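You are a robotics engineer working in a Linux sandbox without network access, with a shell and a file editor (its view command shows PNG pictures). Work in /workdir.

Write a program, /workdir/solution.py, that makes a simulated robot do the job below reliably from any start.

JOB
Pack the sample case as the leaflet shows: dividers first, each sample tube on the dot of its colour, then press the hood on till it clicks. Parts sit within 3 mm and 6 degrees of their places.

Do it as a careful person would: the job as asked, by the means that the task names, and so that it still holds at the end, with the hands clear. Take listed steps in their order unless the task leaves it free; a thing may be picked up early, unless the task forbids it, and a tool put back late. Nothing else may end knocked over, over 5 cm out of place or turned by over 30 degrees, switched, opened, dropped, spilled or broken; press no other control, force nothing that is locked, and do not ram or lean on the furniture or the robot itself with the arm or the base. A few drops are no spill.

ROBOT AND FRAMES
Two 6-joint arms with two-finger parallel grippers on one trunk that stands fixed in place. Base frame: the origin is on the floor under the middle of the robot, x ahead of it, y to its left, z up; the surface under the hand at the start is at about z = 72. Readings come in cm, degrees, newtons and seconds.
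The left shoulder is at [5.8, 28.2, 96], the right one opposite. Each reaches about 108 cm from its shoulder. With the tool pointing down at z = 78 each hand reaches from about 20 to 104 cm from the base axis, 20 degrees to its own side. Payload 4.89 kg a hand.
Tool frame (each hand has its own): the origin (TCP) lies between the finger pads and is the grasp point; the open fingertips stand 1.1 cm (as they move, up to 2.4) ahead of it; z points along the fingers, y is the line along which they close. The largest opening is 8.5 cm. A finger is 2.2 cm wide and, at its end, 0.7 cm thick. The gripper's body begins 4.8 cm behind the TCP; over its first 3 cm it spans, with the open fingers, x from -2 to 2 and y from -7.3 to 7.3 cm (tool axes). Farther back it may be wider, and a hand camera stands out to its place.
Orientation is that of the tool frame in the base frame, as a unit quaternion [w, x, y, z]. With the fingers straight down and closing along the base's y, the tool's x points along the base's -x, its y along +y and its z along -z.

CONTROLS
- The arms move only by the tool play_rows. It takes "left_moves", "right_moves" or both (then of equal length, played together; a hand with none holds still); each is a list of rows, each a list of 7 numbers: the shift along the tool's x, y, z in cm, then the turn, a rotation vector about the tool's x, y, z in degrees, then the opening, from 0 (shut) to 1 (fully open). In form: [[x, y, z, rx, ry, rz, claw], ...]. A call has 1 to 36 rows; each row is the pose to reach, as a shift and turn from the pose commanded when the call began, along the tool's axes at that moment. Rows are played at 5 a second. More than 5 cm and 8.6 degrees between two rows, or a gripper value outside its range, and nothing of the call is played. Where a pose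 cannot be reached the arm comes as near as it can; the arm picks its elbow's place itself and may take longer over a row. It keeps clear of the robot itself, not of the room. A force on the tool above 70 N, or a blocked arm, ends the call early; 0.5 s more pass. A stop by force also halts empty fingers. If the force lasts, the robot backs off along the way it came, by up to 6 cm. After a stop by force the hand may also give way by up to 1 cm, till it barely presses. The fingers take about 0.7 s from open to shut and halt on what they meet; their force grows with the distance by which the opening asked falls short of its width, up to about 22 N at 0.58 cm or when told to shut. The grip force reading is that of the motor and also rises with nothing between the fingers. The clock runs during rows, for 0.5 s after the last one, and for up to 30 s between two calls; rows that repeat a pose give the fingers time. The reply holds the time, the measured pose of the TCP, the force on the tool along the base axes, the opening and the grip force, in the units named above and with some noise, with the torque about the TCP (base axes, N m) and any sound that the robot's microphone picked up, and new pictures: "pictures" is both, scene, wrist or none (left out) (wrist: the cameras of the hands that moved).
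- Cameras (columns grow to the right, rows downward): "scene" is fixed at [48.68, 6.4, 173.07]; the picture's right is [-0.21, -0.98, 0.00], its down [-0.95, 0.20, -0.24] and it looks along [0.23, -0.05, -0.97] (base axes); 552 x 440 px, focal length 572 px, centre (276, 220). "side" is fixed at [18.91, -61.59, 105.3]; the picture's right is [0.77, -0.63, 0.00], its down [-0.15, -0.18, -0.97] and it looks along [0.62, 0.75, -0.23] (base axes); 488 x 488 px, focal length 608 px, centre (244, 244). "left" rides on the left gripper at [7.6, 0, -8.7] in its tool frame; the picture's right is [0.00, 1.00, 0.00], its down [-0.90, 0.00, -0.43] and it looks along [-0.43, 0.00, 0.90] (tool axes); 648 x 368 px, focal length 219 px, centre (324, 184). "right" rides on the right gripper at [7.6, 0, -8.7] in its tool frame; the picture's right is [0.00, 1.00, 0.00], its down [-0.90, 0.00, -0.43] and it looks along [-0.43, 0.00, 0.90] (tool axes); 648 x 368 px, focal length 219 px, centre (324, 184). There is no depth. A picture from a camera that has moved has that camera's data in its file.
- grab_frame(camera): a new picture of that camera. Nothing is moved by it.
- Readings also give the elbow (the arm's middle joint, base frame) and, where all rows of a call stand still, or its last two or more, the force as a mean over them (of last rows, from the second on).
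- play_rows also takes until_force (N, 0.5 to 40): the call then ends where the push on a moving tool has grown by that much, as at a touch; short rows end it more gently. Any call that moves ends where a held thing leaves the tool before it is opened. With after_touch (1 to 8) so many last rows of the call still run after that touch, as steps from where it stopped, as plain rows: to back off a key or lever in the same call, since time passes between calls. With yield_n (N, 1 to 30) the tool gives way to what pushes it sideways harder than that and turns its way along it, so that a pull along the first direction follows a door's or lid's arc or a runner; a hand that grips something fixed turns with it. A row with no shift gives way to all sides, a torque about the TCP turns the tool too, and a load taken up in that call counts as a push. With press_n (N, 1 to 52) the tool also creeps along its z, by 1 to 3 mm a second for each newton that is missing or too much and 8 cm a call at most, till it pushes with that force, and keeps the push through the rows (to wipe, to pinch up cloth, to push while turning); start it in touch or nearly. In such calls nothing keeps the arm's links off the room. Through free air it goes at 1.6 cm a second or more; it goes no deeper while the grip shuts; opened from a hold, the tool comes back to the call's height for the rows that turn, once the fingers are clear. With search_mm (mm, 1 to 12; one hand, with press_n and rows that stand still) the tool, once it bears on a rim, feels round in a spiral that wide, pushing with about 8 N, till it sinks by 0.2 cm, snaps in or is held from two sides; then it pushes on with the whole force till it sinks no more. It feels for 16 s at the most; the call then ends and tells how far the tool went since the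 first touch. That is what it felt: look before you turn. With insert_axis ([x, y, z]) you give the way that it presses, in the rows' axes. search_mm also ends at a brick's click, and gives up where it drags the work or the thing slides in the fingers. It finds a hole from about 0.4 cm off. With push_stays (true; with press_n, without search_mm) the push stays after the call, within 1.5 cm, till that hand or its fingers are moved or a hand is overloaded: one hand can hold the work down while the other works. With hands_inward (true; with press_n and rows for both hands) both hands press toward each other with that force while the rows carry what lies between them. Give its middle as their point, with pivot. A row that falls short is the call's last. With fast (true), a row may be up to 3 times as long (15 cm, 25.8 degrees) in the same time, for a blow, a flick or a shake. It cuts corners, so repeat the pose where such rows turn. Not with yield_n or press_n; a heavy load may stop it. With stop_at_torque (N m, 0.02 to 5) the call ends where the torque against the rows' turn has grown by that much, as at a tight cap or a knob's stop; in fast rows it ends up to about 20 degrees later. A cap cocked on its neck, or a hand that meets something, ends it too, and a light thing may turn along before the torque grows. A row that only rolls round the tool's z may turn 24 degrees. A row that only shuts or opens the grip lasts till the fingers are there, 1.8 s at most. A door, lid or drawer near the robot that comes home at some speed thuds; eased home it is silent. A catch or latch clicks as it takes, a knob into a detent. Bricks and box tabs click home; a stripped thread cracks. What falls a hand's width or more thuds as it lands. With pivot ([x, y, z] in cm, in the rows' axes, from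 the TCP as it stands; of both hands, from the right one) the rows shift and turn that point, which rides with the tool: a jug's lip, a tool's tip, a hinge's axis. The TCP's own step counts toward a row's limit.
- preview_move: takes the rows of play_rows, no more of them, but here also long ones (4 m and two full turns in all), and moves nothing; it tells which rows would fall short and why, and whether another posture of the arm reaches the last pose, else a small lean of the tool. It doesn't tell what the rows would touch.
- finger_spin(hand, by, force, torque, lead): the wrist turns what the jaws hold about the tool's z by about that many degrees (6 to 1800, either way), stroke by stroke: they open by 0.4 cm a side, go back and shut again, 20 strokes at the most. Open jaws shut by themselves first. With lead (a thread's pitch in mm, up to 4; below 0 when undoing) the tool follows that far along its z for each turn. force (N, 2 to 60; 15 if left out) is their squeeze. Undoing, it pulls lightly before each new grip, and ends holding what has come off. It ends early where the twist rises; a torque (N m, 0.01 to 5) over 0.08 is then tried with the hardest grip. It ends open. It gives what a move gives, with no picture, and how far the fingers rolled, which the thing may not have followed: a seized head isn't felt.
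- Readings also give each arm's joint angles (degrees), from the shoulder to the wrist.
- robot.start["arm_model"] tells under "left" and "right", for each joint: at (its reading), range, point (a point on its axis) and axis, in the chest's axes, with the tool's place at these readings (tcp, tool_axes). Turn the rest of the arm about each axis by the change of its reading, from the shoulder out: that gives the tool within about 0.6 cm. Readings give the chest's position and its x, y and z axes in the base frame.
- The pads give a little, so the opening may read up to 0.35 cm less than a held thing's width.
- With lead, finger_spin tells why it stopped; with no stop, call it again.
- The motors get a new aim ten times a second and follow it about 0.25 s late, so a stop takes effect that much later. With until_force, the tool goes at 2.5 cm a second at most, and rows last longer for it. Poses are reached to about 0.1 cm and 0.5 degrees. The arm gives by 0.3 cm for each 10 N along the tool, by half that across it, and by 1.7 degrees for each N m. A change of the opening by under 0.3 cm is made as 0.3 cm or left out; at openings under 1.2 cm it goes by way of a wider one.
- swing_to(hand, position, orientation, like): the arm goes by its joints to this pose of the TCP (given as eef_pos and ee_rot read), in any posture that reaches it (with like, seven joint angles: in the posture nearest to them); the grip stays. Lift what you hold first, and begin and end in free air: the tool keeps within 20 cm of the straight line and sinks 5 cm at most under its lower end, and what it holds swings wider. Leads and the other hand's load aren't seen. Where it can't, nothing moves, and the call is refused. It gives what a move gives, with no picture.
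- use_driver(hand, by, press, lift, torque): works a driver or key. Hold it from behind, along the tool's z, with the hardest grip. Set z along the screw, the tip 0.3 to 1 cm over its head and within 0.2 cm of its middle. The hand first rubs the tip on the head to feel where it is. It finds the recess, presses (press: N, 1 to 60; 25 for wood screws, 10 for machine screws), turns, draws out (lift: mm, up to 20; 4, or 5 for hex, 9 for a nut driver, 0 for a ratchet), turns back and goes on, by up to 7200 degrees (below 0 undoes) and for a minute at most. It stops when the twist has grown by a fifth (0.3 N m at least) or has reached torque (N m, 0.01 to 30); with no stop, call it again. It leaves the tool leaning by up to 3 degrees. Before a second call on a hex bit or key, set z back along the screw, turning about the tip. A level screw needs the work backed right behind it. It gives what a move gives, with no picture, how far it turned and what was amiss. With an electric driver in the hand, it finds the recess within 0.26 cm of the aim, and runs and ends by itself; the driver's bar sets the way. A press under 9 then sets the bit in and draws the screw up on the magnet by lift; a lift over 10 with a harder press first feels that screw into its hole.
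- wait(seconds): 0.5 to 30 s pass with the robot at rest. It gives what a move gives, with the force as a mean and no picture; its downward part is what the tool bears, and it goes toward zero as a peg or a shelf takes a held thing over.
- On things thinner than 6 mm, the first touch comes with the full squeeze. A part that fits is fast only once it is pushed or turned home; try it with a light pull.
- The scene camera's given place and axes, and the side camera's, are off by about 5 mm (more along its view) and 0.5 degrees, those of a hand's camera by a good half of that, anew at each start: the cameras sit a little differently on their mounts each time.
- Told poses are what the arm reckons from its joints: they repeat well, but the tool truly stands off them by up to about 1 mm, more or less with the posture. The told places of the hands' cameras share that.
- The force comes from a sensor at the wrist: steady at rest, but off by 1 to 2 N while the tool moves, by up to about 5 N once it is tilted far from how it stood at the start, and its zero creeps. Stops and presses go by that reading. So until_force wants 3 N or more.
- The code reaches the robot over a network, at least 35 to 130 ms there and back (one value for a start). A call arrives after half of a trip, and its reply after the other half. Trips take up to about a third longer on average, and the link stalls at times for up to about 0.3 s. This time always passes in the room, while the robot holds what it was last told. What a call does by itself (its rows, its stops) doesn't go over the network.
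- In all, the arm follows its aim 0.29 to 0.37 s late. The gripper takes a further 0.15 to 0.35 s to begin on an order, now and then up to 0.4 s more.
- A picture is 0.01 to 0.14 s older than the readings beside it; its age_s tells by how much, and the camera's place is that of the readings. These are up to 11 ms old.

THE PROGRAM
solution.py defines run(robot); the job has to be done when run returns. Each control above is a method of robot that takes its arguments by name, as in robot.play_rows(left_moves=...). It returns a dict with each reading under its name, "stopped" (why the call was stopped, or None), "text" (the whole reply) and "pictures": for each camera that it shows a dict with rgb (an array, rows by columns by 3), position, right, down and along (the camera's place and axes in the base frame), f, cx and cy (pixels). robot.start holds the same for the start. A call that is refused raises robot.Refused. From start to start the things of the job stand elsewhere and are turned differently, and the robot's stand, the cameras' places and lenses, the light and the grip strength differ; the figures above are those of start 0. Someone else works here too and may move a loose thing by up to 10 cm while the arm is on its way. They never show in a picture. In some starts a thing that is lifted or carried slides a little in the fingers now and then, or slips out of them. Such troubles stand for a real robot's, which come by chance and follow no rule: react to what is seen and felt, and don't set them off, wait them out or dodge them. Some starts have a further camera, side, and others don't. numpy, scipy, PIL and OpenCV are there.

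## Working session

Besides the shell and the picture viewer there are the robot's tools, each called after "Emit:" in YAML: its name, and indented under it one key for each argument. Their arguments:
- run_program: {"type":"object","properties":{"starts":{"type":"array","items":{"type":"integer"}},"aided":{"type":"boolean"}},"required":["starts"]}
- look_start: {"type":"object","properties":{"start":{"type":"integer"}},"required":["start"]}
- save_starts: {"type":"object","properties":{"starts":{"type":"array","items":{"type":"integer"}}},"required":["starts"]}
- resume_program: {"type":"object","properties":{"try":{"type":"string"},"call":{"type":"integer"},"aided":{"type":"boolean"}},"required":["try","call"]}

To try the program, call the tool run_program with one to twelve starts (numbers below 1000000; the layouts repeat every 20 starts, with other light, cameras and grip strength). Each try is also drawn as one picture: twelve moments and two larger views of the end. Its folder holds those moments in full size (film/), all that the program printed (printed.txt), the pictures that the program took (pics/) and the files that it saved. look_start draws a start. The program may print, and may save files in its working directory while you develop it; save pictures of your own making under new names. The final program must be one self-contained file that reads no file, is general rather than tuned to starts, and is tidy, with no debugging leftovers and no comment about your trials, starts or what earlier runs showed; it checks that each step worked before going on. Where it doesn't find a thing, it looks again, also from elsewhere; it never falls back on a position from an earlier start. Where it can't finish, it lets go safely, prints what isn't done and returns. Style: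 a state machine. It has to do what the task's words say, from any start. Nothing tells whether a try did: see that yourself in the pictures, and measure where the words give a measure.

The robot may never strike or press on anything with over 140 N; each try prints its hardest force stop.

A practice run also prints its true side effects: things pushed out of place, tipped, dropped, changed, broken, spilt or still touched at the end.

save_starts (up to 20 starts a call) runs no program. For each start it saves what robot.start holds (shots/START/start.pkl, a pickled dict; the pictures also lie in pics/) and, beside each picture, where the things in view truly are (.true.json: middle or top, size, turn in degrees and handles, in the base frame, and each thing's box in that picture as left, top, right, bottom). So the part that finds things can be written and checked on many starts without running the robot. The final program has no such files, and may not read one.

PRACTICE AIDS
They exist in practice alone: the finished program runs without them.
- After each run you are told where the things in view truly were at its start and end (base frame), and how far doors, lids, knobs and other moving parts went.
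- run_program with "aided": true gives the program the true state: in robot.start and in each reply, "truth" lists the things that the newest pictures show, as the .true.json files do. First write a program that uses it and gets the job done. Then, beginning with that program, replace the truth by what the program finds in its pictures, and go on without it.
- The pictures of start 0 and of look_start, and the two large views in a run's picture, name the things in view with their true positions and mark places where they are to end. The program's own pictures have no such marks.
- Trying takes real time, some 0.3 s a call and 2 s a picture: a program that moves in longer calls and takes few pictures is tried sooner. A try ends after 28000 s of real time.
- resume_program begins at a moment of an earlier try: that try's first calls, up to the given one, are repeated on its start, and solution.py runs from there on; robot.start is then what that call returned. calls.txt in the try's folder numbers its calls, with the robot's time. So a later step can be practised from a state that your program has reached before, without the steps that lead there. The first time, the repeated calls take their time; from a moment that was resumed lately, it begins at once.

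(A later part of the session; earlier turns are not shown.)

```bash
cd /workdir && f(){ awk -v p="$2" '$0 ~ "FORCED DROP "p {f=1} f&&($0 ~ "> packed the "p || $0 ~ /SKIP|Not done/){print; exit} f{print}' runs/$1/notes.txt | grep -v -e '^> ' -e '^RECOVER' -e '^  case' -e '^  side' -e '^  fallen' -e '^SEEK' -e '^LOCATE' | sed -E -e "s/stopped in row [0-9]+ \((left|right) hand\)://" -e 's/True //' -e 's/(\.[0-9]{2}\+-?\.[0-9]{2} ){3,}//' -e 's/ T \[[^]]*\]//' -e 's/force was asked.*//' | cut -c1-${3:-170}; }; f 018_start113 "red tube" 210; f 018_start113 "blue tube" 250
```

```text
FORCED DROP red tube u 0.66 [75.36 11.67 89.31]
  find red tube [89, 90, 91] err[0.07 0.04 0.01] tilt 89.9/90 LOOSE
  plan ('left', 'cost 9.3 slant 25 width 1.6', True) cpu 0.1
  find red tube [92, 93, 94] err[ 0.08  0.09 -0.08] tilt 89.2/90 LOOSE
PICK red tube left #214 t=519
  plan ('left', 'cost 9.1 slant 24 width 1.6', True) cpu 0.1
  refine red tube [95] .83+.81 err[-0.    0.07 -0.14] tilt 88.8/90
   #218 l [90.88 20.06 75.68] F [-0.4, 1.2, -0.8] gap 3.4  
TROUBLE the fingers met something
  find red tube [96, 97, 98] err[0.06 0.01 0.07] tilt 90.2/90 LOOSE
  plan ('left', 'cost 11.0 slant 35 width 1.6', True) cpu 0.1
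  find red tube [99, 100, 101] err[ 0.12  0.08 -0.06] tilt 89.3/90 LOOSE
PICK red tube left #226 t=565
  plan ('left', 'cost 11.3 slant 34 width 1.6', True) cpu 0.2
  refine red tube [102] .78+.85 err[ 0.06 -0.01 -0.22] tilt 88.4/90
   #230 l [91.   20.37 75.5 ] F [-1.1, 1.3, -0.6] gap 3.44  
TROUBLE the fingers met something
  find red tube [103, 104, 105] err[0.1  0.02 0.05] tilt 90.0/90 LOOSE
  plan ('left', 'cost 13.9 slant 45 width 1.6', True) cpu 0.2
  find red tube [106, 107, 108] err[ 0.09  0.04 -0.  ] tilt 89.6/90 LOOSE
PICK red tube left #238 t=611
  plan ('left', 'cost 14.1 slant 45 width 1.6', True) cpu 0.1
  refine red tube [109] .89+.79 err[0.02 0.03 0.05] tilt 89.0/90
   #242 l [91.22 21.43 76.15] F [-1.3, 1.9, -0.6] gap 3.4  
TROUBLE the fingers met something
  find red tube [110, 111, 112] err[ 0.11  0.02 -0.01] tilt 89.7/90 LOOSE
  plan ('left', 'cost 15.3 slant 25 width 1.6', True) cpu 0.2
  find red tube [113, 114, 115] err[ 0.1   0.05 -0.01] tilt 89.1/90 LOOSE
PICK red tube left #250 t=655
  plan ('left', 'cost 15.2 slant 24 width 1.6', True) cpu 0.2
  refine red tube [116] .90+.87 err[ 0.09  0.04 -0.28] tilt 88.5/90
CARRY red tube left #255 t=673
INSERT red tube left #257 t=679
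  hold [118, 119] 0.61+0.48 0.62+0.44 slid [-0.2   0.03 -0.    0.94 -1.04  0.02] err[ 0.03 -0.05  0.03] tilt 1.2/1
  hold [120, 121] 0.75+0.49 0.77+0.48 slid [-0.18  0.03 -0.05  0.01  1.43  0.56] err[-0.01  0.06 -0.01] tilt 1.3/2
   #266 l [71.02  2.05 83.22] F [-1.5, 1.1, -3.8] gap 1.6  the arm was blocked (forearm o ['the left forearm leant on something, up to 26 N', 'stops so far: 1']
TROUBLE the left hand did not get there:  the arm was blocked (forearm on something outside); the commanded pose is now the measured one
GIVE_UP red tube left #266 t=694
   #267 r [ 44.   -50.07  99.92] F [-0.1, 0.5, 0.0] gap 0.0  ['the left forearm leant on something, up to 11 N', 'stops so far: 1']
   #268 l [70.99  2.08 88.95] F [-1.0, 0.7, -5.0] gap 1.6  ['the left forearm leant on something, up to 6 N', 'stops so far: 1']
   #269 l [90.95 19.67 88.92] F [-1.8, 0.5, -4.5] gap 1.6  ['stops so far: 1']
   #270 l [90.97 19.65 83.3 ] F [-1.1, 0.3, -4.1] gap 1.6  the arm was blocked; the comm ['the left forearm leant on something, up to 20 N', 'stops so far: 2']
   #271 l [90.98 19.66 83.3 ] F [-1.0, 0.5, -4.1] gap 2.84  ['stops so far: 2']
   #272 l [90.99 19.66 87.56] F [-1.0, 0.9, -4.4] gap 2.84  ['stops so far: 2']
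FORCED DROP blue tube u 0.08 [54.81 28.26 83.34]
   #306 l [54.82 28.27 86.31] F [0.1, 0.3, -0.7] gap 2.12  ['stops so far: 2']
   #307 l [54.82 28.27 86.31] F [0.0, 0.4, -0.7] gap 0.0  ['stops so far: 2']
   #308 l [58.41 35.56 91.58] F [0.0, 0.4, -1.1] gap 8.48  ['stops so far: 2']
   #309 l [48.83 31.08 92.23] F [-0.4, 0.6, -2.1] gap 8.48  ['stops so far: 2']
   #310 l [51.26 20.78 91.54] F [0.4, -1.2, -2.0] gap 8.48  ['stops so far: 2']
  find blue tube [135, 136, 137] err[-0.    0.04 -0.04] tilt 89.4/90 LOOSE
  plan ('left', 'cost 9.1 slant 24 width 1.6', True) cpu 0.1
   #311 l [49.2  38.85 85.1 ] F [0.3, 0.5, -1.9] gap 8.48  ['stops so far: 2']
   #312 l [50.68 31.24 86.17] F [1.3, -0.6, -1.7] gap 8.48  ['stops so far: 2']
   #313 l [56.51 34.79 85.05] F [1.0, 0.4, -0.9] gap 8.48  ['stops so far: 2']
  find blue tube [138, 139, 140] err[-0.02  0.05 -0.01] tilt 89.3/90 LOOSE
PICK blue tube left #313 t=793
  plan ('left', 'cost 21.8 slant 1 width 3.6', False) cpu 0.4
   #314 l [54.05 33.72 84.31] F [1.0, -0.5, -0.5] gap 5.0  ['stops so far: 2']
   #315 l [51.56 32.61 83.58] F [0.9, -0.6, -1.0] gap 5.0  ['stops so far: 2']
   #316 l [51.55 32.6  78.35] F [0.7, -0.2, -0.5] gap 5.0  ['stops so far: 2']
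  refine blue tube [141] .88+.69 err[0.01 0.01 0.  ] tilt 89.3/90
   #317 l [51.58 32.58 77.93] F [0.5, -0.6, -0.2] gap 5.0  ['stops so far: 2']
   #318 l [51.6  32.58 75.41] F [-0.6, -0.6, -0.8] gap 5.0  ['stops so far: 2']
   #319 l [51.59 32.58 75.42] F [0.0, -0.1, 0.2] gap 3.6  ['stops so far: 2']
HAND_OVER blue tube left #319 t=811
   #320 l [51.6  32.59 83.45] F [0.5, -0.1, -2.1] gap 0.0  the held thing left the tool;  ['stops so far: 2']
TROUBLE it slipped out of the fingers
   #321 l [54.01 41.04 91.57] F [-0.4, 0.2, 0.0] gap 8.52  ['stops so far: 2']
   #322 l [48.08 35.13 93.11] F [0.3, -0.2, -1.6] gap 8.52  ['stops so far: 2']
   #323 l [48.24 25.69 91.56] F [0.5, -0.8, -1.7] gap 8.52  ['stops so far: 2']
  find blue tube [142, 143, 144] err[ 0.05  0.02 -0.07] tilt 89.8/90 LOOSE
  plan ('left', 'cost 9.4 slant 25 width 1.6', True) cpu 0.1
   #324 l [49.6  37.83 85.02] F [-0.7, -0.7, -1.7] gap 8.52  ['stops so far: 2']
   #325 l [51.14 30.27 86.18] F [0.7, -1.9, -2.0] gap 8.52  ['stops so far: 2']
   #326 l [56.91 33.99 85.  ] F [0.8, -0.5, 0.3] gap 8.52  ['stops so far: 2']
  find blue tube [145, 146, 147] err[ 0.04  0.1  -0.04] tilt 88.7/90 LOOSE
PICK blue tube left #326 t=835
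  plan ('left', 'cost 9.1 slant 24 width 1.6', True) cpu 0.1
   #327 l [48.12 36.66 84.1 ] F [0.0, -0.1, -1.8] gap 3.4  ['stops so far: 2']
   #328 l [48.17 36.7  77.75] F [-0.6, 0.4, -1.0] gap 3.4  ['stops so far: 2']
  refine blue tube [148] .77+.72 err[ 0.09  0.11 -0.41] tilt 88.6/90
   #329 l [48.32 36.63 76.91] F [0.3, 0.0, -0.6] gap 3.4  ['stops so far: 2']
   #330 l [49.   35.88 74.6 ] F [0.2, 0.0, -1.4] gap 3.4  ['stops so far: 2']
   #331 l [48.97 35.9  74.65] F [-0.8, 0.1, 1.7] gap 1.6  ['stops so far: 2']
CARRY blue tube left #331 t=850
   #332 l [48.96 35.83 84.45] F [-0.1, 0.0, -1.9] gap 1.6  ['stops so far: 2']
   #333 l [59.55 14.91 86.75] F [-0.6, 0.6, -3.7] gap 1.6  ['stops so far: 2']
   #334 l [70.14 -6.   88.93] F [-0.8, 1.6, -4.1] gap 1.6  ['stops so far: 2']
INSERT blue tube left #334 t=858
   #335 r [ 69.88 -25.49  84.51] F [0.6, 1.3, 0.9] gap 0.0  ['stops so far: 2']
   #336 l [70.1  -5.98 87.23] F [-1.6, 1.2, -3.4] gap 1.6  ['stops so far: 2']
   #337 l [70.1  -5.98 87.24] F [-1.5, 1.3, -3.4] gap 1.6  ['stops so far: 2']
  hold [150, 151] 0.57+0.38 0.72+0.36 slid [-0.41  0.08 -0.1   0.83  0.87 -0.69] err[ 0.01 -0.    0.04] tilt 1.1/2
   #339 l [70.44 -6.13 87.06] F [-1.9, 0.8, -4.2] gap 1.6  ['stops so far: 2']
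   #340 l [70.46 -6.24 83.82] F [-1.6, 0.8, -4.0] gap 1.6  ['the left forearm leant on something, up to 37 N', 'hardest press of base, trunk or arm so far: 37 N', 'stops so far: 2']
   #341 l [70.47 -6.23 83.83] F [-1.6, 0.8, -3.9] gap 1.6  ['the left forearm leant on something, up to 37 N', 'hardest press of base, trunk or arm so far: 37 N', 'stops so far: 2']
  hold [152, 153] 0.79+0.18 0.77+0.18 slid [ 0.    0.03 -0.   -0.1  -0.01 -0.08] err[-0.02 -0.01  0.04] tilt 0.7/0
   #343 l [70.47 -6.3  83.76] F [-1.0, 1.5, -4.1] gap 1.6  ['the left forearm leant on something, up to 57 N', 'hardest press of base, trunk or arm so far: 56 N', 'stops so far: 2']
   #344 l [70.63 -6.42 84.03] F [-1.4, 1.0, -4.3] gap 1.6  the arm was blocked (forearm o ['the left forearm leant on something, up to 82 N', 'hardest press of base, trunk or arm so far: 81 N', 'stops so far: 3']
  height 4.06
   #345 l [70.65 -6.46 84.06] F [-1.5, 2.0, -4.3] gap 1.6  ['the left forearm leant on something, up to 30 N', 'hardest press of base, trunk or arm so far: 81 N', 'stops so far: 3']
   #346 l [70.73 -6.49 84.3 ] F [-1.6, 1.5, -4.4] gap 1.6  the arm was blocked (forearm o ['the left forearm leant on something, up to 68 N', 'hardest press of base, trunk or arm so far: 81 N', 'stops so far: 4']
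  height 4.33
   #347 l [70.56 -6.08 84.3 ] F [-1.3, 0.4, -4.7] gap 1.6  ['the left forearm leant on something, up to 18 N', 'hardest press of base, trunk or arm so far: 81 N', 'stops so far: 4']
   #348 l [70.61 -6.82 84.98] F [-1.3, 1.2, -4.0] gap 1.6  the arm was blocked (forearm  ['the left forearm leant on something, up to 82 N', 'hardest press of base, trunk or arm so far: 82 N', 'stops so far: 5']
  height 5.01
   #349 l [70.24 -6.34 85.28] F [-1.0, 0.8, -4.7] gap 1.6  ['hardest press of base, trunk or arm so far: 82 N', 'stops so far: 5']
   #350 l [69.92 -6.94 84.99] F [-1.8, 1.0, -3.8] gap 1.6  the arm was blocked (forearm  ['the left forearm leant on something, up to 81 N', 'hardest press of base, trunk or arm so far: 82 N', 'stops so far: 6']
  height 5.02
   #351 l [70.48 -6.3  85.31] F [-1.1, 0.3, -4.3] gap 1.6  ['hardest press of base, trunk or arm so far: 82 N', 'stops so far: 6']
   #352 l [70.35 -6.97 85.07] F [-1.3, 1.1, -4.1] gap 1.6  the arm was blocked (forearm  ['the left forearm leant on something, up to 82 N', 'hardest press of base, trunk or arm so far: 82 N', 'stops so far: 7']
  height 5.1
   #353 l [70.29 -6.08 85.4 ] F [-1.9, 0.2, -4.1] gap 1.6  ['hardest press of base, trunk or arm so far: 82 N', 'stops so far: 7']
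   #354 l [70.2  -6.63 85.02] F [-1.5, 0.8, -3.8] gap 1.6  the arm was blocked (forearm  ['the left forearm leant on something, up to 82 N', 'hardest press of base, trunk or arm so far: 82 N', 'stops so far: 8']
  height 5.05
   #355 l [70.24 -6.63 84.88] F [-1.7, 0.0, -4.6] gap 1.6  ['hardest press of base, trunk or arm so far: 82 N', 'stops so far: 8']
   #356 l [70.1  -6.87 84.76] F [-1.6, 0.9, -4.7] gap 1.6  the arm was blocked (forearm  ['the left forearm leant on something, up to 64 N', 'hardest press of base, trunk or arm so far: 82 N', 'stops so far: 9']
  height 4.79
   #357 l [70.38 -6.19 83.61] F [-1.3, 0.8, -4.4] gap 1.6  ['the left forearm leant on something, up to 9 N', 'hardest press of base, trunk or arm so far: 82 N', 'stops so far: 9']
   #358 l [70.41 -6.3  83.6 ] F [-1.5, 2.1, -3.7] gap 1.6  ['the left forearm leant on something, up to 26 N', 'hardest press of base, trunk or arm so far: 82 N', 'stops so far: 9']
   #359 l [70.41 -6.31 83.59] F [-1.4, 2.0, -4.0] gap 1.6  ['the left forearm leant on something, up to 26 N', 'hardest press of base, trunk or arm so far: 82 N', 'stops so far: 9']
  hold [154, 155] 0.78+0.15 0.71+0.18 slid [-0.02  0.01  0.01 -0.05 -0.17 -0.  ] err[-0.03  0.08  0.01] tilt 0.5/1
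   #361 l [70.45 -6.35 83.66] F [-1.4, 1.7, -4.1] gap 1.6  ['the left forearm leant on something, up to 47 N', 'hardest press of base, trunk or arm so far: 82 N', 'stops so far: 9']
   #362 l [70.58 -6.46 83.87] F [-1.6, 1.8, -4.3] gap 1.6  the arm was blocked (forearm o ['the left forearm leant on something, up to 75 N', 'hardest press of base, trunk or arm so far: 82 N', 'stops so far: 10']
  height 3.91
   #363 l [70.57 -6.45 83.47] F [-1.9, 1.5, -4.5] gap 1.6  ['the left forearm leant on something, up to 33 N', 'hardest press of base, trunk or arm so far: 82 N', 'stops so far: 10']
   #364 l [70.71 -6.36 82.99] F [-1.2, 1.3, -4.4] gap 1.6  the arm was blocked (forearm  ['the left forearm leant on something, up to 76 N', 'hardest press of base, trunk or arm so far: 82 N', 'stops so far: 11']
  height 3.03
   #365 l [70.59 -6.2  83.35] F [-1.3, 0.6, -4.5] gap 1.6  ['hardest press of base, trunk or arm so far: 82 N', 'stops so far: 11']
   #366 l [70.6  -6.21 82.12] F [-2.1, 1.0, -4.5] gap 1.6  ['hardest press of base, trunk or arm so far: 82 N', 'stops so far: 11']
   #367 l [70.21 -6.07 83.05] F [-1.8, 0.7, -4.5] gap 1.6  the arm was blocked (forearm o ['the left forearm leant on something, up to 78 N', 'hardest press of base, trunk or arm so far: 82 N', 'stops so far: 12']
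  height 3.09
   #368 l [70.28 -6.24 83.37] F [-1.5, 1.5, -5.2] gap 1.6  ['hardest press of base, trunk or arm so far: 82 N', 'stops so far: 12']
   #369 l [70.32 -6.32 82.06] F [-1.7, 0.6, -3.6] gap 1.6  ['hardest press of base, trunk or arm so far: 82 N', 'stops so far: 12']
   #370 l [70.47 -6.37 81.82] F [-1.5, 1.3, -4.3] gap 1.6  the arm was blocked (forearm o ['the left forearm leant on something, up to 74 N', 'hardest press of base, trunk or arm so far: 82 N', 'stops so far: 13']
  height 1.86
   #371 l [70.49 -6.35 82.11] F [-1.5, 1.1, -4.5] gap 1.6  ['the left forearm leant on something, up to 7 N', 'hardest press of base, trunk or arm so far: 82 N', 'stops so far: 13']
   #372 l [70.49 -6.37 81.85] F [-1.8, 1.9, -4.5] gap 1.6  the arm was blocked (forearm o ['the left forearm leant on something, up to 30 N', 'hardest press of base, trunk or arm so far: 82 N', 'stops so far: 14']
  height 1.89
   #373 l [70.4  -6.06 82.21] F [-1.6, 0.5, -4.6] gap 1.6  ['the left forearm leant on something, up to 6 N', 'hardest press of base, trunk or arm so far: 82 N', 'stops so far: 14']
   #374 l [70.41 -6.09 82.11] F [-1.4, 0.8, -4.8] gap 1.6  ['hardest press of base, trunk or arm so far: 82 N', 'stops so far: 14']
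   #375 l [70.2  -5.95 83.11] F [-1.8, 1.3, -4.5] gap 1.6  the arm was blocked (forearm o ['the left forearm leant on something, up to 78 N', 'hardest press of base, trunk or arm so far: 82 N', 'stops so far: 15']
  height 3.15
   #376 l [70.24 -6.   83.04] F [-1.6, 1.0, -4.2] gap 1.6  ['hardest press of base, trunk or arm so far: 82 N', 'stops so far: 15']
   #377 l [70.4  -6.18 82.05] F [-2.1, 1.6, -3.8] gap 1.6  ['hardest press of base, trunk or arm so far: 82 N', 'stops so far: 15']
   #378 l [70.53 -6.34 82.16] F [-0.7, 1.5, -3.1] gap 1.6  the arm was blocked (forearm o ['the left forearm leant on something, up to 79 N', 'hardest press of base, trunk or arm so far: 82 N', 'stops so far: 16']
  height 2.2
   #379 l [70.5  -6.27 83.36] F [-1.2, 1.3, -4.8] gap 1.6  ['the left forearm leant on something, up to 37 N', 'hardest press of base, trunk or arm so far: 82 N', 'stops so far: 16']
   #380 l [70.51 -6.25 83.06] F [-1.1, 0.3, -4.1] gap 1.6  ['hardest press of base, trunk or arm so far: 82 N', 'stops so far: 16']
   #381 l [70.51 -6.25 83.06] F [-1.1, 0.7, -4.1] gap 1.6  ['hardest press of base, trunk or arm so far: 82 N', 'stops so far: 16']
  hold [156, 157] 0.76+0.17 0.77+0.16 slid [-0.09 -0.01  0.    0.16  1.07  0.43] err[ 0.    0.02 -0.03] tilt 1.0/1
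   #383 l [70.47 -6.15 82.96] F [-1.1, 1.6, -4.6] gap 1.6  ['hardest press of base, trunk or arm so far: 82 N', 'stops so far: 16']
   #384 l [70.45 -6.16 81.97] F [-2.3, 1.0, -4.1] gap 1.6  ['hardest press of base, trunk or arm so far: 82 N', 'stops so far: 16']
   #385 l [70.62 -6.32 82.34] F [-1.9, 1.7, -5.0] gap 1.6  the arm was blocked (forearm o ['the left forearm leant on something, up to 76 N', 'hardest press of base, trunk or arm so far: 82 N', 'stops so far: 17']
  height 2.39
   #386 l [70.67 -6.28 82.32] F [-1.7, 0.7, -4.5] gap 1.6  ['the left forearm leant on something, up to 24 N', 'hardest press of base, trunk or arm so far: 82 N', 'stops so far: 17']
   #387 l [70.51 -6.21 82.09] F [-1.6, 1.0, -3.8] gap 1.6  ['the left forearm leant on something, up to 22 N', 'hardest press of base, trunk or arm so far: 82 N', 'stops so far: 17']
   #388 l [70.69 -6.31 82.48] F [-1.7, 1.3, -4.1] gap 1.6  the arm was blocked (forearm o ['the left forearm leant on something, up to 80 N', 'hardest press of base, trunk or arm so far: 82 N', 'stops so far: 18']
  height 2.53
   #389 l [70.63 -6.11 82.52] F [-2.1, 0.4, -4.1] gap 1.6  ['the left forearm leant on something, up to 23 N', 'hardest press of base, trunk or arm so far: 82 N', 'stops so far: 18']
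   #390 l [70.6  -6.13 82.  ] F [-0.8, 0.8, -4.2] gap 1.6  ['the left forearm leant on something, up to 12 N', 'hardest press of base, trunk or arm so far: 82 N', 'stops so far: 18']
   #391 l [70.75 -6.18 82.31] F [-0.7, 0.7, -4.5] gap 1.6  the arm was blocked (forearm o ['the left forearm leant on something, up to 79 N', 'hardest press of base, trunk or arm so far: 82 N', 'stops so far: 19']
  height 2.36
   #392 l [70.35 -6.3  82.44] F [-1.2, 1.4, -4.4] gap 1.6  ['the left forearm leant on something, up to 16 N', 'hardest press of base, trunk or arm so far: 82 N', 'stops so far: 19']
   #393 l [70.45 -6.31 81.98] F [-0.5, 0.9, -5.0] gap 1.6  ['the left forearm leant on something, up to 9 N', 'hardest press of base, trunk or arm so far: 82 N', 'stops so far: 19']
   #394 l [70.44 -6.35 82.17] F [-1.8, 2.9, -4.0] gap 1.6  the arm was blocked (forearm o ['the left forearm leant on something, up to 80 N', 'hardest press of base, trunk or arm so far: 82 N', 'stops so far: 20']
  height 2.22
   #395 l [70.6  -6.35 82.38] F [-2.2, 1.6, -4.5] gap 1.6  ['the left forearm leant on something, up to 36 N', 'hardest press of base, trunk or arm so far: 82 N', 'stops so far: 20']
   #396 l [70.63 -6.35 82.04] F [-1.3, 1.2, -4.0] gap 1.6  ['the left forearm leant on something, up to 6 N', 'hardest press of base, trunk or arm so far: 82 N', 'stops so far: 20']
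   #397 l [70.67 -6.39 82.36] F [-1.4, 1.6, -5.2] gap 1.6  the arm was blocked (forearm o ['the left forearm leant on something, up to 77 N', 'hardest press of base, trunk or arm so far: 82 N', 'stops so far: 21']
  height 2.41
   #398 l [70.41 -6.06 82.55] F [-1.1, 1.3, -4.2] gap 1.6  ['the left forearm leant on something, up to 19 N', 'hardest press of base, trunk or arm so far: 82 N', 'stops so far: 21']
   #399 l [70.46 -6.05 81.93] F [-1.2, 1.5, -4.3] gap 1.6  ['hardest press of base, trunk or arm so far: 82 N', 'stops so far: 21']
   #400 l [70.19 -5.98 83.38] F [-1.0, 1.6, -5.4] gap 1.6  the arm was blocked (forearm o ['the left forearm leant on something, up to 101 N', 'hardest press of base, trunk or arm so far: 100 N', 'stops so far: 22']
  height 3.43
   #401 l [70.23 -5.95 83.25] F [-1.4, 1.3, -4.5] gap 1.6  ['hardest press of base, trunk or arm so far: 100 N', 'stops so far: 22']
   #402 l [70.42 -6.16 82.08] F [-1.3, 1.1, -4.2] gap 1.6  ['hardest press of base, trunk or arm so far: 100 N', 'stops so far: 22']
   #403 l [70.58 -6.25 82.19] F [-1.4, 1.1, -6.7] gap 1.6  the arm was blocked (forearm o ['the left forearm leant on something, up to 78 N', 'hardest press of base, trunk or arm so far: 100 N', 'stops so far: 23']
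  height 2.24
   #404 l [70.48 -6.16 83.55] F [-1.4, 1.1, -4.1] gap 1.6  ['the left forearm leant on something, up to 36 N', 'hardest press of base, trunk or arm so far: 100 N', 'stops so far: 23']
TROUBLE it does not go in
   #405 r [ 44.01 -49.93  99.97] F [-0.3, 0.2, 0.0] gap 0.0  ['hardest press of base, trunk or arm so far: 100 N', 'stops so far: 23']
   #406 l [70.49 -6.21 88.93] F [-1.4, 0.8, -4.8] gap 1.6  ['hardest press of base, trunk or arm so far: 100 N', 'stops so far: 23']
   #407 l [50.77 32.31 88.98] F [-1.5, 1.1, -5.1] gap 1.6  ["left hand out of reach, approached as far as the arm can: row 15 (row 15: the arm would meet the robot's body; short by 1.1 cm and 0.0 degrees)", 'hardest press of base, trunk or arm so far
TROUBLE the left hand did not get there: None
   #408 l [50.79 32.26 88.97] F [-1.6, 0.9, -5.1] gap 1.6  ["left hand out of reach, approached as far as the arm can: row 1 (row 1: the arm would meet the robot's body; short by 2.0 cm and 0.0 degrees)", 'hardest press of base, trunk or arm so far: 
TROUBLE the left hand did not get there: None
GIVE_UP blue tube left #408 t=1003
   #409 l [50.79 32.26 88.98] F [-1.5, 0.9, -5.1] gap 1.6  ["left hand out of reach, approached as far as the arm can: row 1 (row 1: the arm would meet the robot's body; short by 2.0 cm and 0.0 degrees)", 'hardest press of base, trunk or arm so far: 
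TROUBLE the left hand did not get there: None
FINISH blue tube left #409 t=1004
```

```bash
cd /workdir && wc -l src/*.py && cat src/p0_head.py src/p1_shapes.py
```

```text
  118 src/harness.py
   97 src/p0_head.py
  238 src/p1_shapes.py
  300 src/p2_vision.py
  182 src/p3_hands.py
  163 src/p4_parts.py
  255 src/p5_world.py
  404 src/p6_job.py
 1757 total
"""Pack the sample case: dividers, each tube on the dot of its colour, then the hood.

The things are found with the two hand cameras by fitting their shapes to the pictures.
A state machine takes them in the leaflet's order and checks each one before it goes on.
Lengths are in cm, angles in degrees, forces in N; a pose is a 4 x 4 matrix.
"""
import itertools
from enum import Enum, auto
from functools import cached_property
from typing import NamedTuple

import cv2
import numpy as np
from numpy.linalg import inv, norm
from scipy.ndimage import gaussian_filter1d
from scipy.spatial.transform import Rotation

TABLE = 72.0
UP = np.array([0.0, 0.0, 1.0])


# ---------------------------------------------------------------- poses

def move(x=0.0, y=0.0, z=0.0):
    pose = np.eye(4)
    pose[:3, 3] = x, y, z
    return pose


def turn(axis, degrees):
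    pose = np.eye(4)
    pose[:3, :3] = Rotation.from_euler(axis, degrees, degrees=True).as_matrix()
    return pose


def flat(x, y, yaw, z=TABLE):
    return move(x, y, z) @ turn('z', yaw)


def step(values):
    """The pose of a shift and a rotation vector (six values), or the poses of many."""
    values = np.asarray(values, float)
    pose = np.tile(np.eye(4), values.shape[:-1] + (1, 1))
    pose[..., :3, :3] = Rotation.from_rotvec(values[..., 3:], degrees=True).as_matrix()
    pose[..., :3, 3] = values[..., :3]
    return pose


def between(first, second):
    """The shift and rotation vector that lead from one pose to another, in the first one's axes."""
    change = inv(first) @ second
    return np.r_[change[:3, 3], Rotation.from_matrix(change[:3, :3]).as_rotvec(degrees=True)]


def apply(pose, points):
    return np.asarray(points, float) @ pose[:3, :3].T + pose[:3, 3]


def place(pose):
    return pose[:3, 3]


def placed(pose, point):
    """The same orientation at another place."""
    return move(*(np.asarray(point) - place(pose))) @ pose


def nearest(poses, pose):
    """Of several poses, the one that is turned least against a given one."""
    return max(poses, key=lambda other: (other[:3, :3] * pose[:3, :3]).sum())


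def bearing(vector):
    return np.degrees(np.arctan2(vector[1], vector[0]))


def tilt(pose):
    return np.degrees(np.arccos(np.clip(pose[2, 2], -1, 1)))


def wrap(angle, period=360):
    return (angle + period / 2) % period - period / 2


def unit(vectors):
    return vectors / (norm(vectors, axis=-1, keepdims=True) + 1e-12)


def grid(*axes):
    return np.array(list(itertools.product(*axes)), float)


def circle(count):
    angles = np.arange(count) * 2 * np.pi / count
    return np.c_[np.cos(angles), np.sin(angles), np.zeros(count)]


# ---------------------------------------------------------------- shapes

CORNERS = grid((-1, 1), (-1, 1), (-1, 1))


class Block:
    """A box, for what hides things and for what the hands must stay clear of."""

    def __init__(self, pose, half):
        self.pose, self.half = pose, np.asarray(half, float)

    @classmethod
    def spanning(cls, xs, ys, zs):
        ends = np.sort([xs, ys, zs], axis=1)
        return cls(move(*ends.mean(1)), np.diff(ends)[:, 0] / 2)

    def at(self, pose):
        return Block(pose @ self.pose, self.half)

    def corners(self):
        return apply(self.pose, CORNERS * self.half)

    def hides(self, points, eye):
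        back = inv(self.pose)
        start = apply(back, points)
        way = unit(apply(back, eye) - start) + 1e-9
        sides = np.stack([(-self.half - start) / way, (self.half - start) / way])
        enter, leave = sides.min(0).max(1), sides.max(0).min(1)
        return leave > np.maximum(enter, 0) + 0.12

    def gap(self, other):
        """The room between two boxes along the best separating axis; below 0 they overlap."""
        mine, theirs = self.pose[:3, :3].T, other.pose[:3, :3].T
        across = np.cross(mine[:, None], theirs[None]).reshape(9, 3)
        axes = np.vstack([mine, theirs, unit(across[norm(across, axis=1) > 0.05])])
        reach = abs(axes @ mine.T) @ self.half + abs(axes @ theirs.T) @ other.half
        return (abs(axes @ (place(other.pose) - place(self.pose))) - reach).max()


class Shape:
    """A thing's edges, its painted spots and its bulk, in its own frame (origin at its foot).

    An edge point has the normals of the two faces that meet there, and a sign: 1 where the
    first face looks lighter than what lies beyond the edge, 0 where that isn't known.
    A spot with a negative weight lies beside the thing and should not have the paint.
    """

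    def __init__(self):
        self.edges = np.zeros((0, 10))
        self.spots = []
        self.blocks = []
        self.flanks = []
        self.opaque = True

    def edges_from(self, eye):
        """The edges, with the outlines that the round parts have from that point."""
        edges = [self.edges]
        distance = np.hypot(*eye[:2])
        for radius, low, high in self.flanks:
            if distance > 2.5 * radius:
                for s in (-1, 1):
                    side = turn('z', bearing(eye) + s * np.degrees(np.arccos(radius / distance)))[:3, 0]
                    face = unit(np.cross(UP, side)) * -s
                    edges += [[*(radius * side + z * UP), *face, *side, 0] for z in np.arange(low, high, 0.25)]
        return np.vstack(edges)

    def edge(self, points, face, side, sign=0):
        columns = np.broadcast_arrays(np.atleast_2d(points), face, side)
        self.edges = np.vstack([self.edges, np.c_[(*columns, np.full(len(columns[0]), sign))]])

    def line(self, first, last, face, side, sign=0, spacing=0.4):
        count = max(3, int(norm(np.subtract(last, first)) / spacing))
        self.edge(np.linspace(first, last, count), face, side, sign)

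    def frame(self, x, y, z, face=1, side=1, sign=0, trim=0.3):
        """A level rectangle; face -1 is an underside, side -1 an opening."""
        for s in (-1, 1):
            self.line((trim - x, s * y, z), (x - trim, s * y, z), face * UP, (0, s * side, 0), sign)
            self.line((s * x, trim - y, z), (s * x, y - trim, z), face * UP, (s * side, 0, 0), sign)

    def ring(self, centre, radius, count, face=1):
        self.edge(circle(count) * radius + centre, face * UP, circle(count))

    def paint(self, name, points, weight):
        self.spots.append((name, np.atleast_2d(points).astype(float), weight))

    def box(self, xs, ys, zs):
        self.blocks.append(Block.spanning(xs, ys, zs))

    def barrel(self, radius, zs):
        for angle in range(0, 180, 45):
            piece = Block.spanning((-0.93 * radius, 0.93 * radius), (-0.38 * radius, 0.38 * radius), zs)
            self.blocks.append(piece.at(turn('z', angle)))

    def include(self, other, pose, weight=1.0):
        """Take in the paint and the bulk of a thing that sits in this one."""
        self.spots += [(name, apply(pose, points), weight * w) for name, points, w in other.spots if w > 0]
        self.blocks += [block.at(pose) for block in other.blocks]


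PITCH = 4.2
FLOOR = 0.5
RIM = 3.1
LEDGE = 1.6
DOTS = {colour: ((i % 4 - 1.5) * PITCH, (0.5 - i // 4) * PITCH) for i, colour in enumerate(
    ('black', 'red', 'yellow', 'blue', 'white', 'green', 'orange', 'purple'))}
LONG, SHORT, THICK, HIGH, NOTCH = 8.2, 4.0, 0.15, 2.5, 0.2
CROSSINGS = (-PITCH, 0, PITCH)
RACK_TOP = 1.2
RACK_SLOTS = (4.5, 1.5, -1.5, -4.5)
TUBE_RADIUS, KNOB_RADIUS, CAP_FOOT, CAP_TOP, KNOB_TOP = 1.79, 0.8, 4.52, 5.16, 6.55
HOOD_HALF, HOOD_TOP, HANDLE_HALF, HANDLE_TOP = (9.0, 4.8), 6.4, (3.5, 0.6), 8.2


def case_shape(covered=()):
    """The empty case, without the dots of the colours that are covered."""
    shape = Shape()
    shape.frame(8.64, 4.44, RIM, sign=1)
    shape.frame(8.26, 4.06, RIM, side=-1, sign=1)
    shape.frame(9.05, 4.85, LEDGE, sign=1)
    for s in (-1, 1):
        shape.box((-8.64, 8.64), (s * 4.06, s * 4.44), (0, RIM))
        shape.box((s * 8.26, s * 8.64), (-4.44, 4.44), (0, RIM))
    shape.box((-9.05, 9.05), (-4.85, 4.85), (0, FLOOR))
    for colour, (x, y) in DOTS.items():
        if colour not in covered:
            shape.ring((x, y, FLOOR + 0.03), 1.385, 24)
            shape.paint('soot' if colour == 'black' else colour, circle(4) * 0.75 + (x, y, FLOOR), 1)
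    shape.paint('mat', grid((-7, -2.5, 2.5, 7), (-4.1, 0, 4.1), [2.5]), -2)
    shape.paint('mat', np.vstack([grid((-7, 0, 7), (-5.8, 5.8), [1.5]), grid((-10, 10), (-3, 3), [1.5])]), 1)
    return shape


def divider_shape(half):
    """A divider that stands in a slot, so that only its top can be relied on."""
    shape = Shape()
    ends = [-half, *(x + s * NOTCH for x in CROSSINGS for s in (-1, 1) if half == LONG), half]
    for first, last in zip(ends[::2], ends[1::2]):
        for s in (-1, 1):
            shape.line((first + 0.2, s * THICK, HIGH), (last - 0.2, s * THICK, HIGH), UP, (0, s, 0), 1, 0.3)
        for x, s in ((first, -1), (last, 1)):
            shape.edge(grid([x], np.linspace(-0.05, 0.05, 4), [HIGH]), UP, (s, 0, 0), 1)
    shape.box((-half, half), (-THICK, THICK), (0, HIGH))
    shape.paint('white', grid(np.linspace(0.3 - half, half - 0.3, 8), [0], [HIGH - 0.05]), 1)
    shape.paint('white', grid((-half - 0.4, half + 0.4), [0], [HIGH]), -0.3)
    return shape


def plate_shape(half):
    """A divider that is free all round. The long one is notched at its top, a short one at its foot."""
    shape = Shape()
    shape.edges = divider_shape(half).edges * ([1] * 9 + [0])
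    notches, zs = (CROSSINGS, (1.45, 2.3)) if half == LONG else ([0], (0.2, 1.05))
    for s in (-1, 1):
        face, y = (0, s, 0), s * THICK
        shape.line((0.2 - half, y, 0), (half - 0.2, y, 0), face, -UP, 0, 0.3)
        for end in (-1, 1):
            shape.line((end * half, y, 0.2), (end * half, y, HIGH - 0.2), face, (end, 0, 0), 0, 0.15)
            for x in notches:
                shape.line((x - end * NOTCH, y, zs[0]), (x - end * NOTCH, y, zs[1]), face, (end, 0, 0), 0, 0.15)
    shape.box((-half, half), (-THICK, THICK), (0, HIGH))
    along = np.linspace(0.4 - half, half - 0.4, 6)
    shape.paint('white', grid(along, [0], (0.4, HIGH / 2, HIGH - 0.4)), 2)
    shape.paint('white', np.vstack([grid(along, [0], (-0.6, HIGH + 0.6)),
                                    grid((-half - 0.6, half + 0.6), [0], (0.5, 1.0, 1.5, 2.0))]), -1)
    return shape


def rack_shape():
    shape = Shape()
    shape.frame(8.8, 5.5, RACK_TOP)
    shape.box((-8.8, 8.8), (-5.5, 5.5), (0, RACK_TOP))
    shape.paint('wood', grid((-8.2, -6, 6, 8.2), (-4.9, -3, 0, 3), [RACK_TOP]), 3)
    shape.paint('wood', np.vstack([grid((-7, 0, 7), (-6.3, 6.3), [RACK_TOP]),
                                   grid((-9.6, 9.6), (-4, 0, 4), [RACK_TOP])]), -2)
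    return shape


def tube_shape(colour, upright):
    shape = Shape()
    shape.ring(0 * UP, TUBE_RADIUS, 24, face=-1)
    shape.ring(CAP_FOOT * UP, TUBE_RADIUS, 36, face=-1)
    shape.ring(CAP_TOP * UP, TUBE_RADIUS, 36)
    shape.ring(KNOB_TOP * UP, KNOB_RADIUS, 20)
    shape.flanks = [(TUBE_RADIUS, 0.4, CAP_TOP - 0.1), (KNOB_RADIUS, CAP_TOP + 0.2, KNOB_TOP - 0.15)]
    shape.barrel(TUBE_RADIUS, (0, CAP_TOP))
    shape.barrel(KNOB_RADIUS, (CAP_TOP, KNOB_TOP))
    if upright:
        shape.paint(colour, np.vstack([circle(10) * 1.45 + (0, 0, 4.85), circle(4) * 0.45 + (0, 0, 6.1)]), 1)
        shape.paint(colour, circle(12) * 2.4 + (0, 0, 5.0), -0.7)
    else:
        upper, beads = circle(18)[6:13], grid([0], (-0.9, 0, 0.9), (0.8, 2.0, 3.2))
        shape.paint(colour, np.vstack([upper * 1.7 + (0, 0, 4.9), upper[1::2] * 0.6 + (0, 0, 5.7),
                                       upper[1::2] * 0.6 + (0, 0, 6.25)]), 1)
        shape.paint(colour, beads, 0.3)
        shape.paint('mat', beads, -0.5)
        shape.paint(colour, np.vstack([grid([0], (-2.5, 2.5), (1, 3, 4.85)), grid([0], (-1.5, 1.5), (6.2, 6.7)),
                                       grid([0], (-0.5, 0.5), (-1.3, 7.5))]), -0.9)
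    return shape


def hood_shape():
    """The hood; its edges are rounded, so its outline lies a little within its bulk."""
    shape = Shape()
    (x, y), (u, v) = HOOD_HALF, HANDLE_HALF
    shape.frame(x - 0.06, y - 0.05, HOOD_TOP - 0.3, trim=0.6)
    shape.frame(u - 0.05, v - 0.03, HANDLE_TOP - 0.2, trim=0.25)
    shape.opaque = False
    shape.box((-x, x), (-y, y), (0, HOOD_TOP))
    shape.box((-u, u), (-v, v), (HOOD_TOP, HANDLE_TOP))
    shape.paint('haze', grid((-8.3, -6, -2, 2, 6, 8.3), (-4.1, -2, 2, 4.1), [HOOD_TOP]), 1)
    shape.paint('haze', np.vstack([grid((-7, -2.5, 2.5, 7), (-5.7, 5.7), [HOOD_TOP]),
                                   grid((-9.9, 9.9), (-3, 0, 3), [HOOD_TOP])]), -0.7)
    return shape


def fingertip(gap):
    """How far the fingertips stand ahead of the TCP: the fingers swing on links."""
    return np.sqrt(5.715 ** 2 - (gap / 2 - 0.48) ** 2) - 3.29


def finger_blocks(gap):
    """The fingers with their links, and the palm, in the tool frame."""
    tip, y = fingertip(gap), gap / 2
    blocks = [Block.spanning((-2, 2), (-4.3, 4.3), (-8, -4.8))]
    for s in (-1, 1):
        blocks += [Block.spanning((-1.1, 1.1), (s * y, s * (y + 0.75)), (tip - 3.8, tip)),
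                   Block.spanning((-0.9, 0.9), (s * y, s * (y + 1.45)), (tip - 4.0, tip - 1.2)),
                   Block.spanning((-1.5, 1.5), (s * y, s * (y + 2.3)), (tip - 5.8, tip - 4.0)),
                   Block.spanning((-1.5, 1.5), (s * y, s * (y + 3.2)), (-8, tip - 5.0))]
    return blocks


WRIST = [Block.spanning((-4.2, 4.2), (-4.2, 4.2), (-18, -8)),
         Block.spanning((-6, 6), (-6, 6), (-30, -18)),
         Block.spanning((3, 10), (-2, 2), (-13, -7))]
```

```bash
cd /workdir && cat src/p3_hands.py
```

```text
# ---------------------------------------------------------------- hands

FULL_OPENING = 8.5
CLEAR_HEIGHT = TABLE + 9.5
DOWN = np.diag([-1.0, 1.0, -1.0, 1.0])
LENS = (7.6, 0.0, -8.7)


class Trouble(Exception):
    """A step did not work as it should."""


def hand_blocks(tool, gap):
    return [block.at(tool) for block in finger_blocks(gap) + WRIST]


def lowest(blocks):
    return min(block.corners()[:, 2].min() for block in blocks)


def room(blocks, others):
    """The least gap between two sets of boxes, where they are near each other."""
    gaps = [one.gap(other) for one in blocks for other in others
            if norm(place(one.pose) - place(other.pose)) < norm(one.half) + norm(other.half) + 3]
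    return min(gaps + [3.0])


def raised(pose, height):
    return move(z=height) @ pose


class Rig:
    """The robot with its two hands and its latest readings."""

    def __init__(self, robot):
        self.robot, self.reply = robot, robot.start
        self.hands = [Hand(self, 'left', 1), Hand(self, 'right', -1)]
        self.hands[0].other, self.hands[1].other = self.hands[::-1]
        self.clicked = False

    def play(self, **arguments):
        try:
            self.reply = self.robot.play_rows(**arguments)
        except self.robot.Refused as refusal:
            raise Trouble(f'a move was refused: {refusal}') from refusal
        self.clicked |= any(sound in self.reply['text'] for sound in ('snap', 'click'))
        return self.reply


class Hand:
    def __init__(self, rig, name, side):
        self.rig, self.name, self.side = rig, name, side
        self.other = None
        self.mount = np.zeros(6)
        self.aim, self.opening = self.pose, min(self.gap, FULL_OPENING)
        self.home = flat(44, 50 * side, 0, TABLE + 28) @ DOWN
        self.base = np.add(rig.reply['chest position'], rig.reply['arm_model'][name]['point'][0])

    def read(self, key):
        return self.rig.reply[f'{self.name}_{key}']

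    @property
    def pose(self):
        w, x, y, z = self.read('ee_rot')
        pose = move(*self.read('eef_pos'))
        pose[:3, :3] = Rotation.from_quat([x, y, z, w]).as_matrix()
        return pose

    @property
    def gap(self):
        return max(self.read('finger_gap'), 0.0)

    def holds(self, width):
        return self.opening == 0 and 0.55 * width < self.gap < width + 0.3

    def posture(self, tool):
        """How far the arm is stretched at a pose, how far its wrist is rolled and how far it is bent aside."""
        wrist = apply(tool, (0, 0, -24.2)) - self.base
        radius = max(np.hypot(*wrist[:2]), 14.0)
        heading = np.radians(bearing(wrist)) + self.side * np.arcsin(13.4 / radius)
        ahead = np.array([np.cos(heading), np.sin(heading), 0])
        across = np.array([-ahead[1], ahead[0], 0])
        link = unit(np.cross(tool[:3, 2], across))
        joint = wrist - 10 * link
        roll = np.degrees(np.arctan2(link @ tool[:3, 1], -link @ tool[:3, 0]))
        return np.hypot(joint @ ahead, joint[2]), roll, np.degrees(np.arcsin(across @ tool[:3, 2]))

    def effort(self, tool):
        """How awkward a pose is for this arm; infinite where it is out of reach."""
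        stretch, roll, aside = self.posture(tool)
        if not 24 < stretch < 80.3 or abs(roll) > 160 or abs(aside) > 68:
            return np.inf
        return (max(stretch - 72, 0) / 6) ** 2 + (roll / 90) ** 2 + (max(-self.side * tool[1, 3], 0) / 20) ** 2

    def follow(self, poses, **options):
        """Move through some poses, a row each. Tells whether a touch ended the move."""
        rows = [[*between(self.aim, pose).tolist(), self.opening / FULL_OPENING] for pose in poses]
        stopped = self.rig.play(**{f'{self.name}_moves': rows}, **options)['stopped']
        error = between(poses[-1], self.pose)
        astray = norm(error[:3]) > 1.0 or norm(error[3:]) > 4
        if stopped or astray or 'press_n' in options:
            self.aim = self.pose
        elif np.any(np.abs(rows)[:, :6] > 1e-6):
            self.aim = poses[-1] @ step(0.3 * error)
        if stopped and 'held thing' in stopped:
            raise Trouble('it slipped out of the fingers')
        if (stopped or astray) and not {'until_force', 'press_n'} & set(options):
            raise Trouble(f'the {self.name} hand did not get there: {stopped}')
        return bool(stopped or astray)

    def go(self, target=None, opening=None, pace=4.0, hold=0, **options):
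        """Move straight to a pose, `pace` cm a row, and stay there for `hold` rows."""
        self.opening = self.opening if opening is None else opening
        way = np.zeros(6) if target is None else between(self.aim, target)
        count = int(np.clip(np.ceil(max(norm(way[:3]) / pace, norm(way[3:]) / 8)), 1, 36 - hold))
        shares = np.minimum(np.arange(1, count + hold + 1) / count, 1)
        return self.follow(self.aim @ step(shares[:, None] * way), **options)

    def feel(self, target, force=4.0, pace=0.5, **options):
        """Move slowly to a pose; tells whether something was met on the way."""
        return self.go(target, pace=pace, until_force=force, **options)

    def jiggle(self, directions, width):
        """Bear down lightly and slide to and fro, so that a part that has caught on an edge drops in."""
        shifts = [share * width * way for way in directions for share in (0.5, 1, 1, 0, -1, -1, -0.5, 0)]
        self.follow([move(*shift) @ raised(self.aim, -0.1) for shift in shifts])

    def push(self, force):
        self.go(hold=7, press_n=force, insert_axis=(-self.aim[2, :3]).tolist())

    def grip(self, opening):
        self.go(opening=opening, hold=3)

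    def rise(self, load=(), pace=2.0):
        """Go straight up till the hand and its load are above everything on the table."""
        missing = CLEAR_HEIGHT - lowest(hand_blocks(self.aim, self.gap) + [block.at(self.aim) for block in load])
        if missing > 0.6:
            self.go(raised(self.aim, missing), pace=pace)

    def travel(self, target, opening=None, pace=4.0, **options):
        """Move through free air, turning the wrist the way that keeps it within its range."""
        first, last = self.posture(self.aim)[1], self.posture(target)[1]
        if abs(last - first) > 90:
            start, end = self.aim @ turn('z', -first), target @ turn('z', -last)
            self.go(start @ step(between(start, end) / 2) @ turn('z', (first + last) / 2), opening, pace)
        self.go(target, opening, pace, **options)

    def park(self):
        if norm(between(self.aim, self.home)) > 2:
            self.rise()
            self.travel(self.home)

    def take_turn(self):
        """Have the other hand make room, and get clear of the table."""
        self.other.park()
        self.rise()

    def view(self, picture):
        return View(picture, self.mount, [block.at(self.pose) for block in finger_blocks(self.gap)]
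                    + hand_blocks(self.other.pose, self.other.gap))

    def look(self, target=None, opening=None, pace=4.0):
        """A picture from a pose, taken at rest."""
        if target is None:
            return self.view(self.rig.robot.grab_frame(camera=self.name)['pictures'][self.name])
        self.travel(target, opening, pace, hold=2, pictures='wrist')
        return self.view(self.rig.reply['pictures'][self.name])

    def viewpoint(self, point, distance, yaw=0.0, pitch=0.0, roll=0.0):
        """A pose within reach from which the camera sees a point clear of the fingers."""
        outward = flat(*point[:2], bearing(np.subtract(point, self.base)), point[2])
        stand = DOWN @ turn('yx', (pitch, roll)) @ move(0.22 * distance - LENS[0], 0, -distance - LENS[2])
        for leans, share in itertools.product((range(0, 26, 5), range(30, 56, 5), (-10, -20, -30)), (1, 0.6, 0.3, 0)):
            for lean in leans:
                tool = outward @ turn('y', -lean) @ turn('z', share * yaw - 10 * self.side) @ stand
                tool = raised(tool, max(CLEAR_HEIGHT - lowest(hand_blocks(tool, FULL_OPENING)), 0))
                stretch, twist, _ = self.posture(tool)
                if stretch < 78 and abs(twist) < 140 and self.side * tool[1, 3] > -32 and self.effort(tool) < np.inf:
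                    return tool
        raise Trouble(f'the {self.name} hand finds no place to look from')
```

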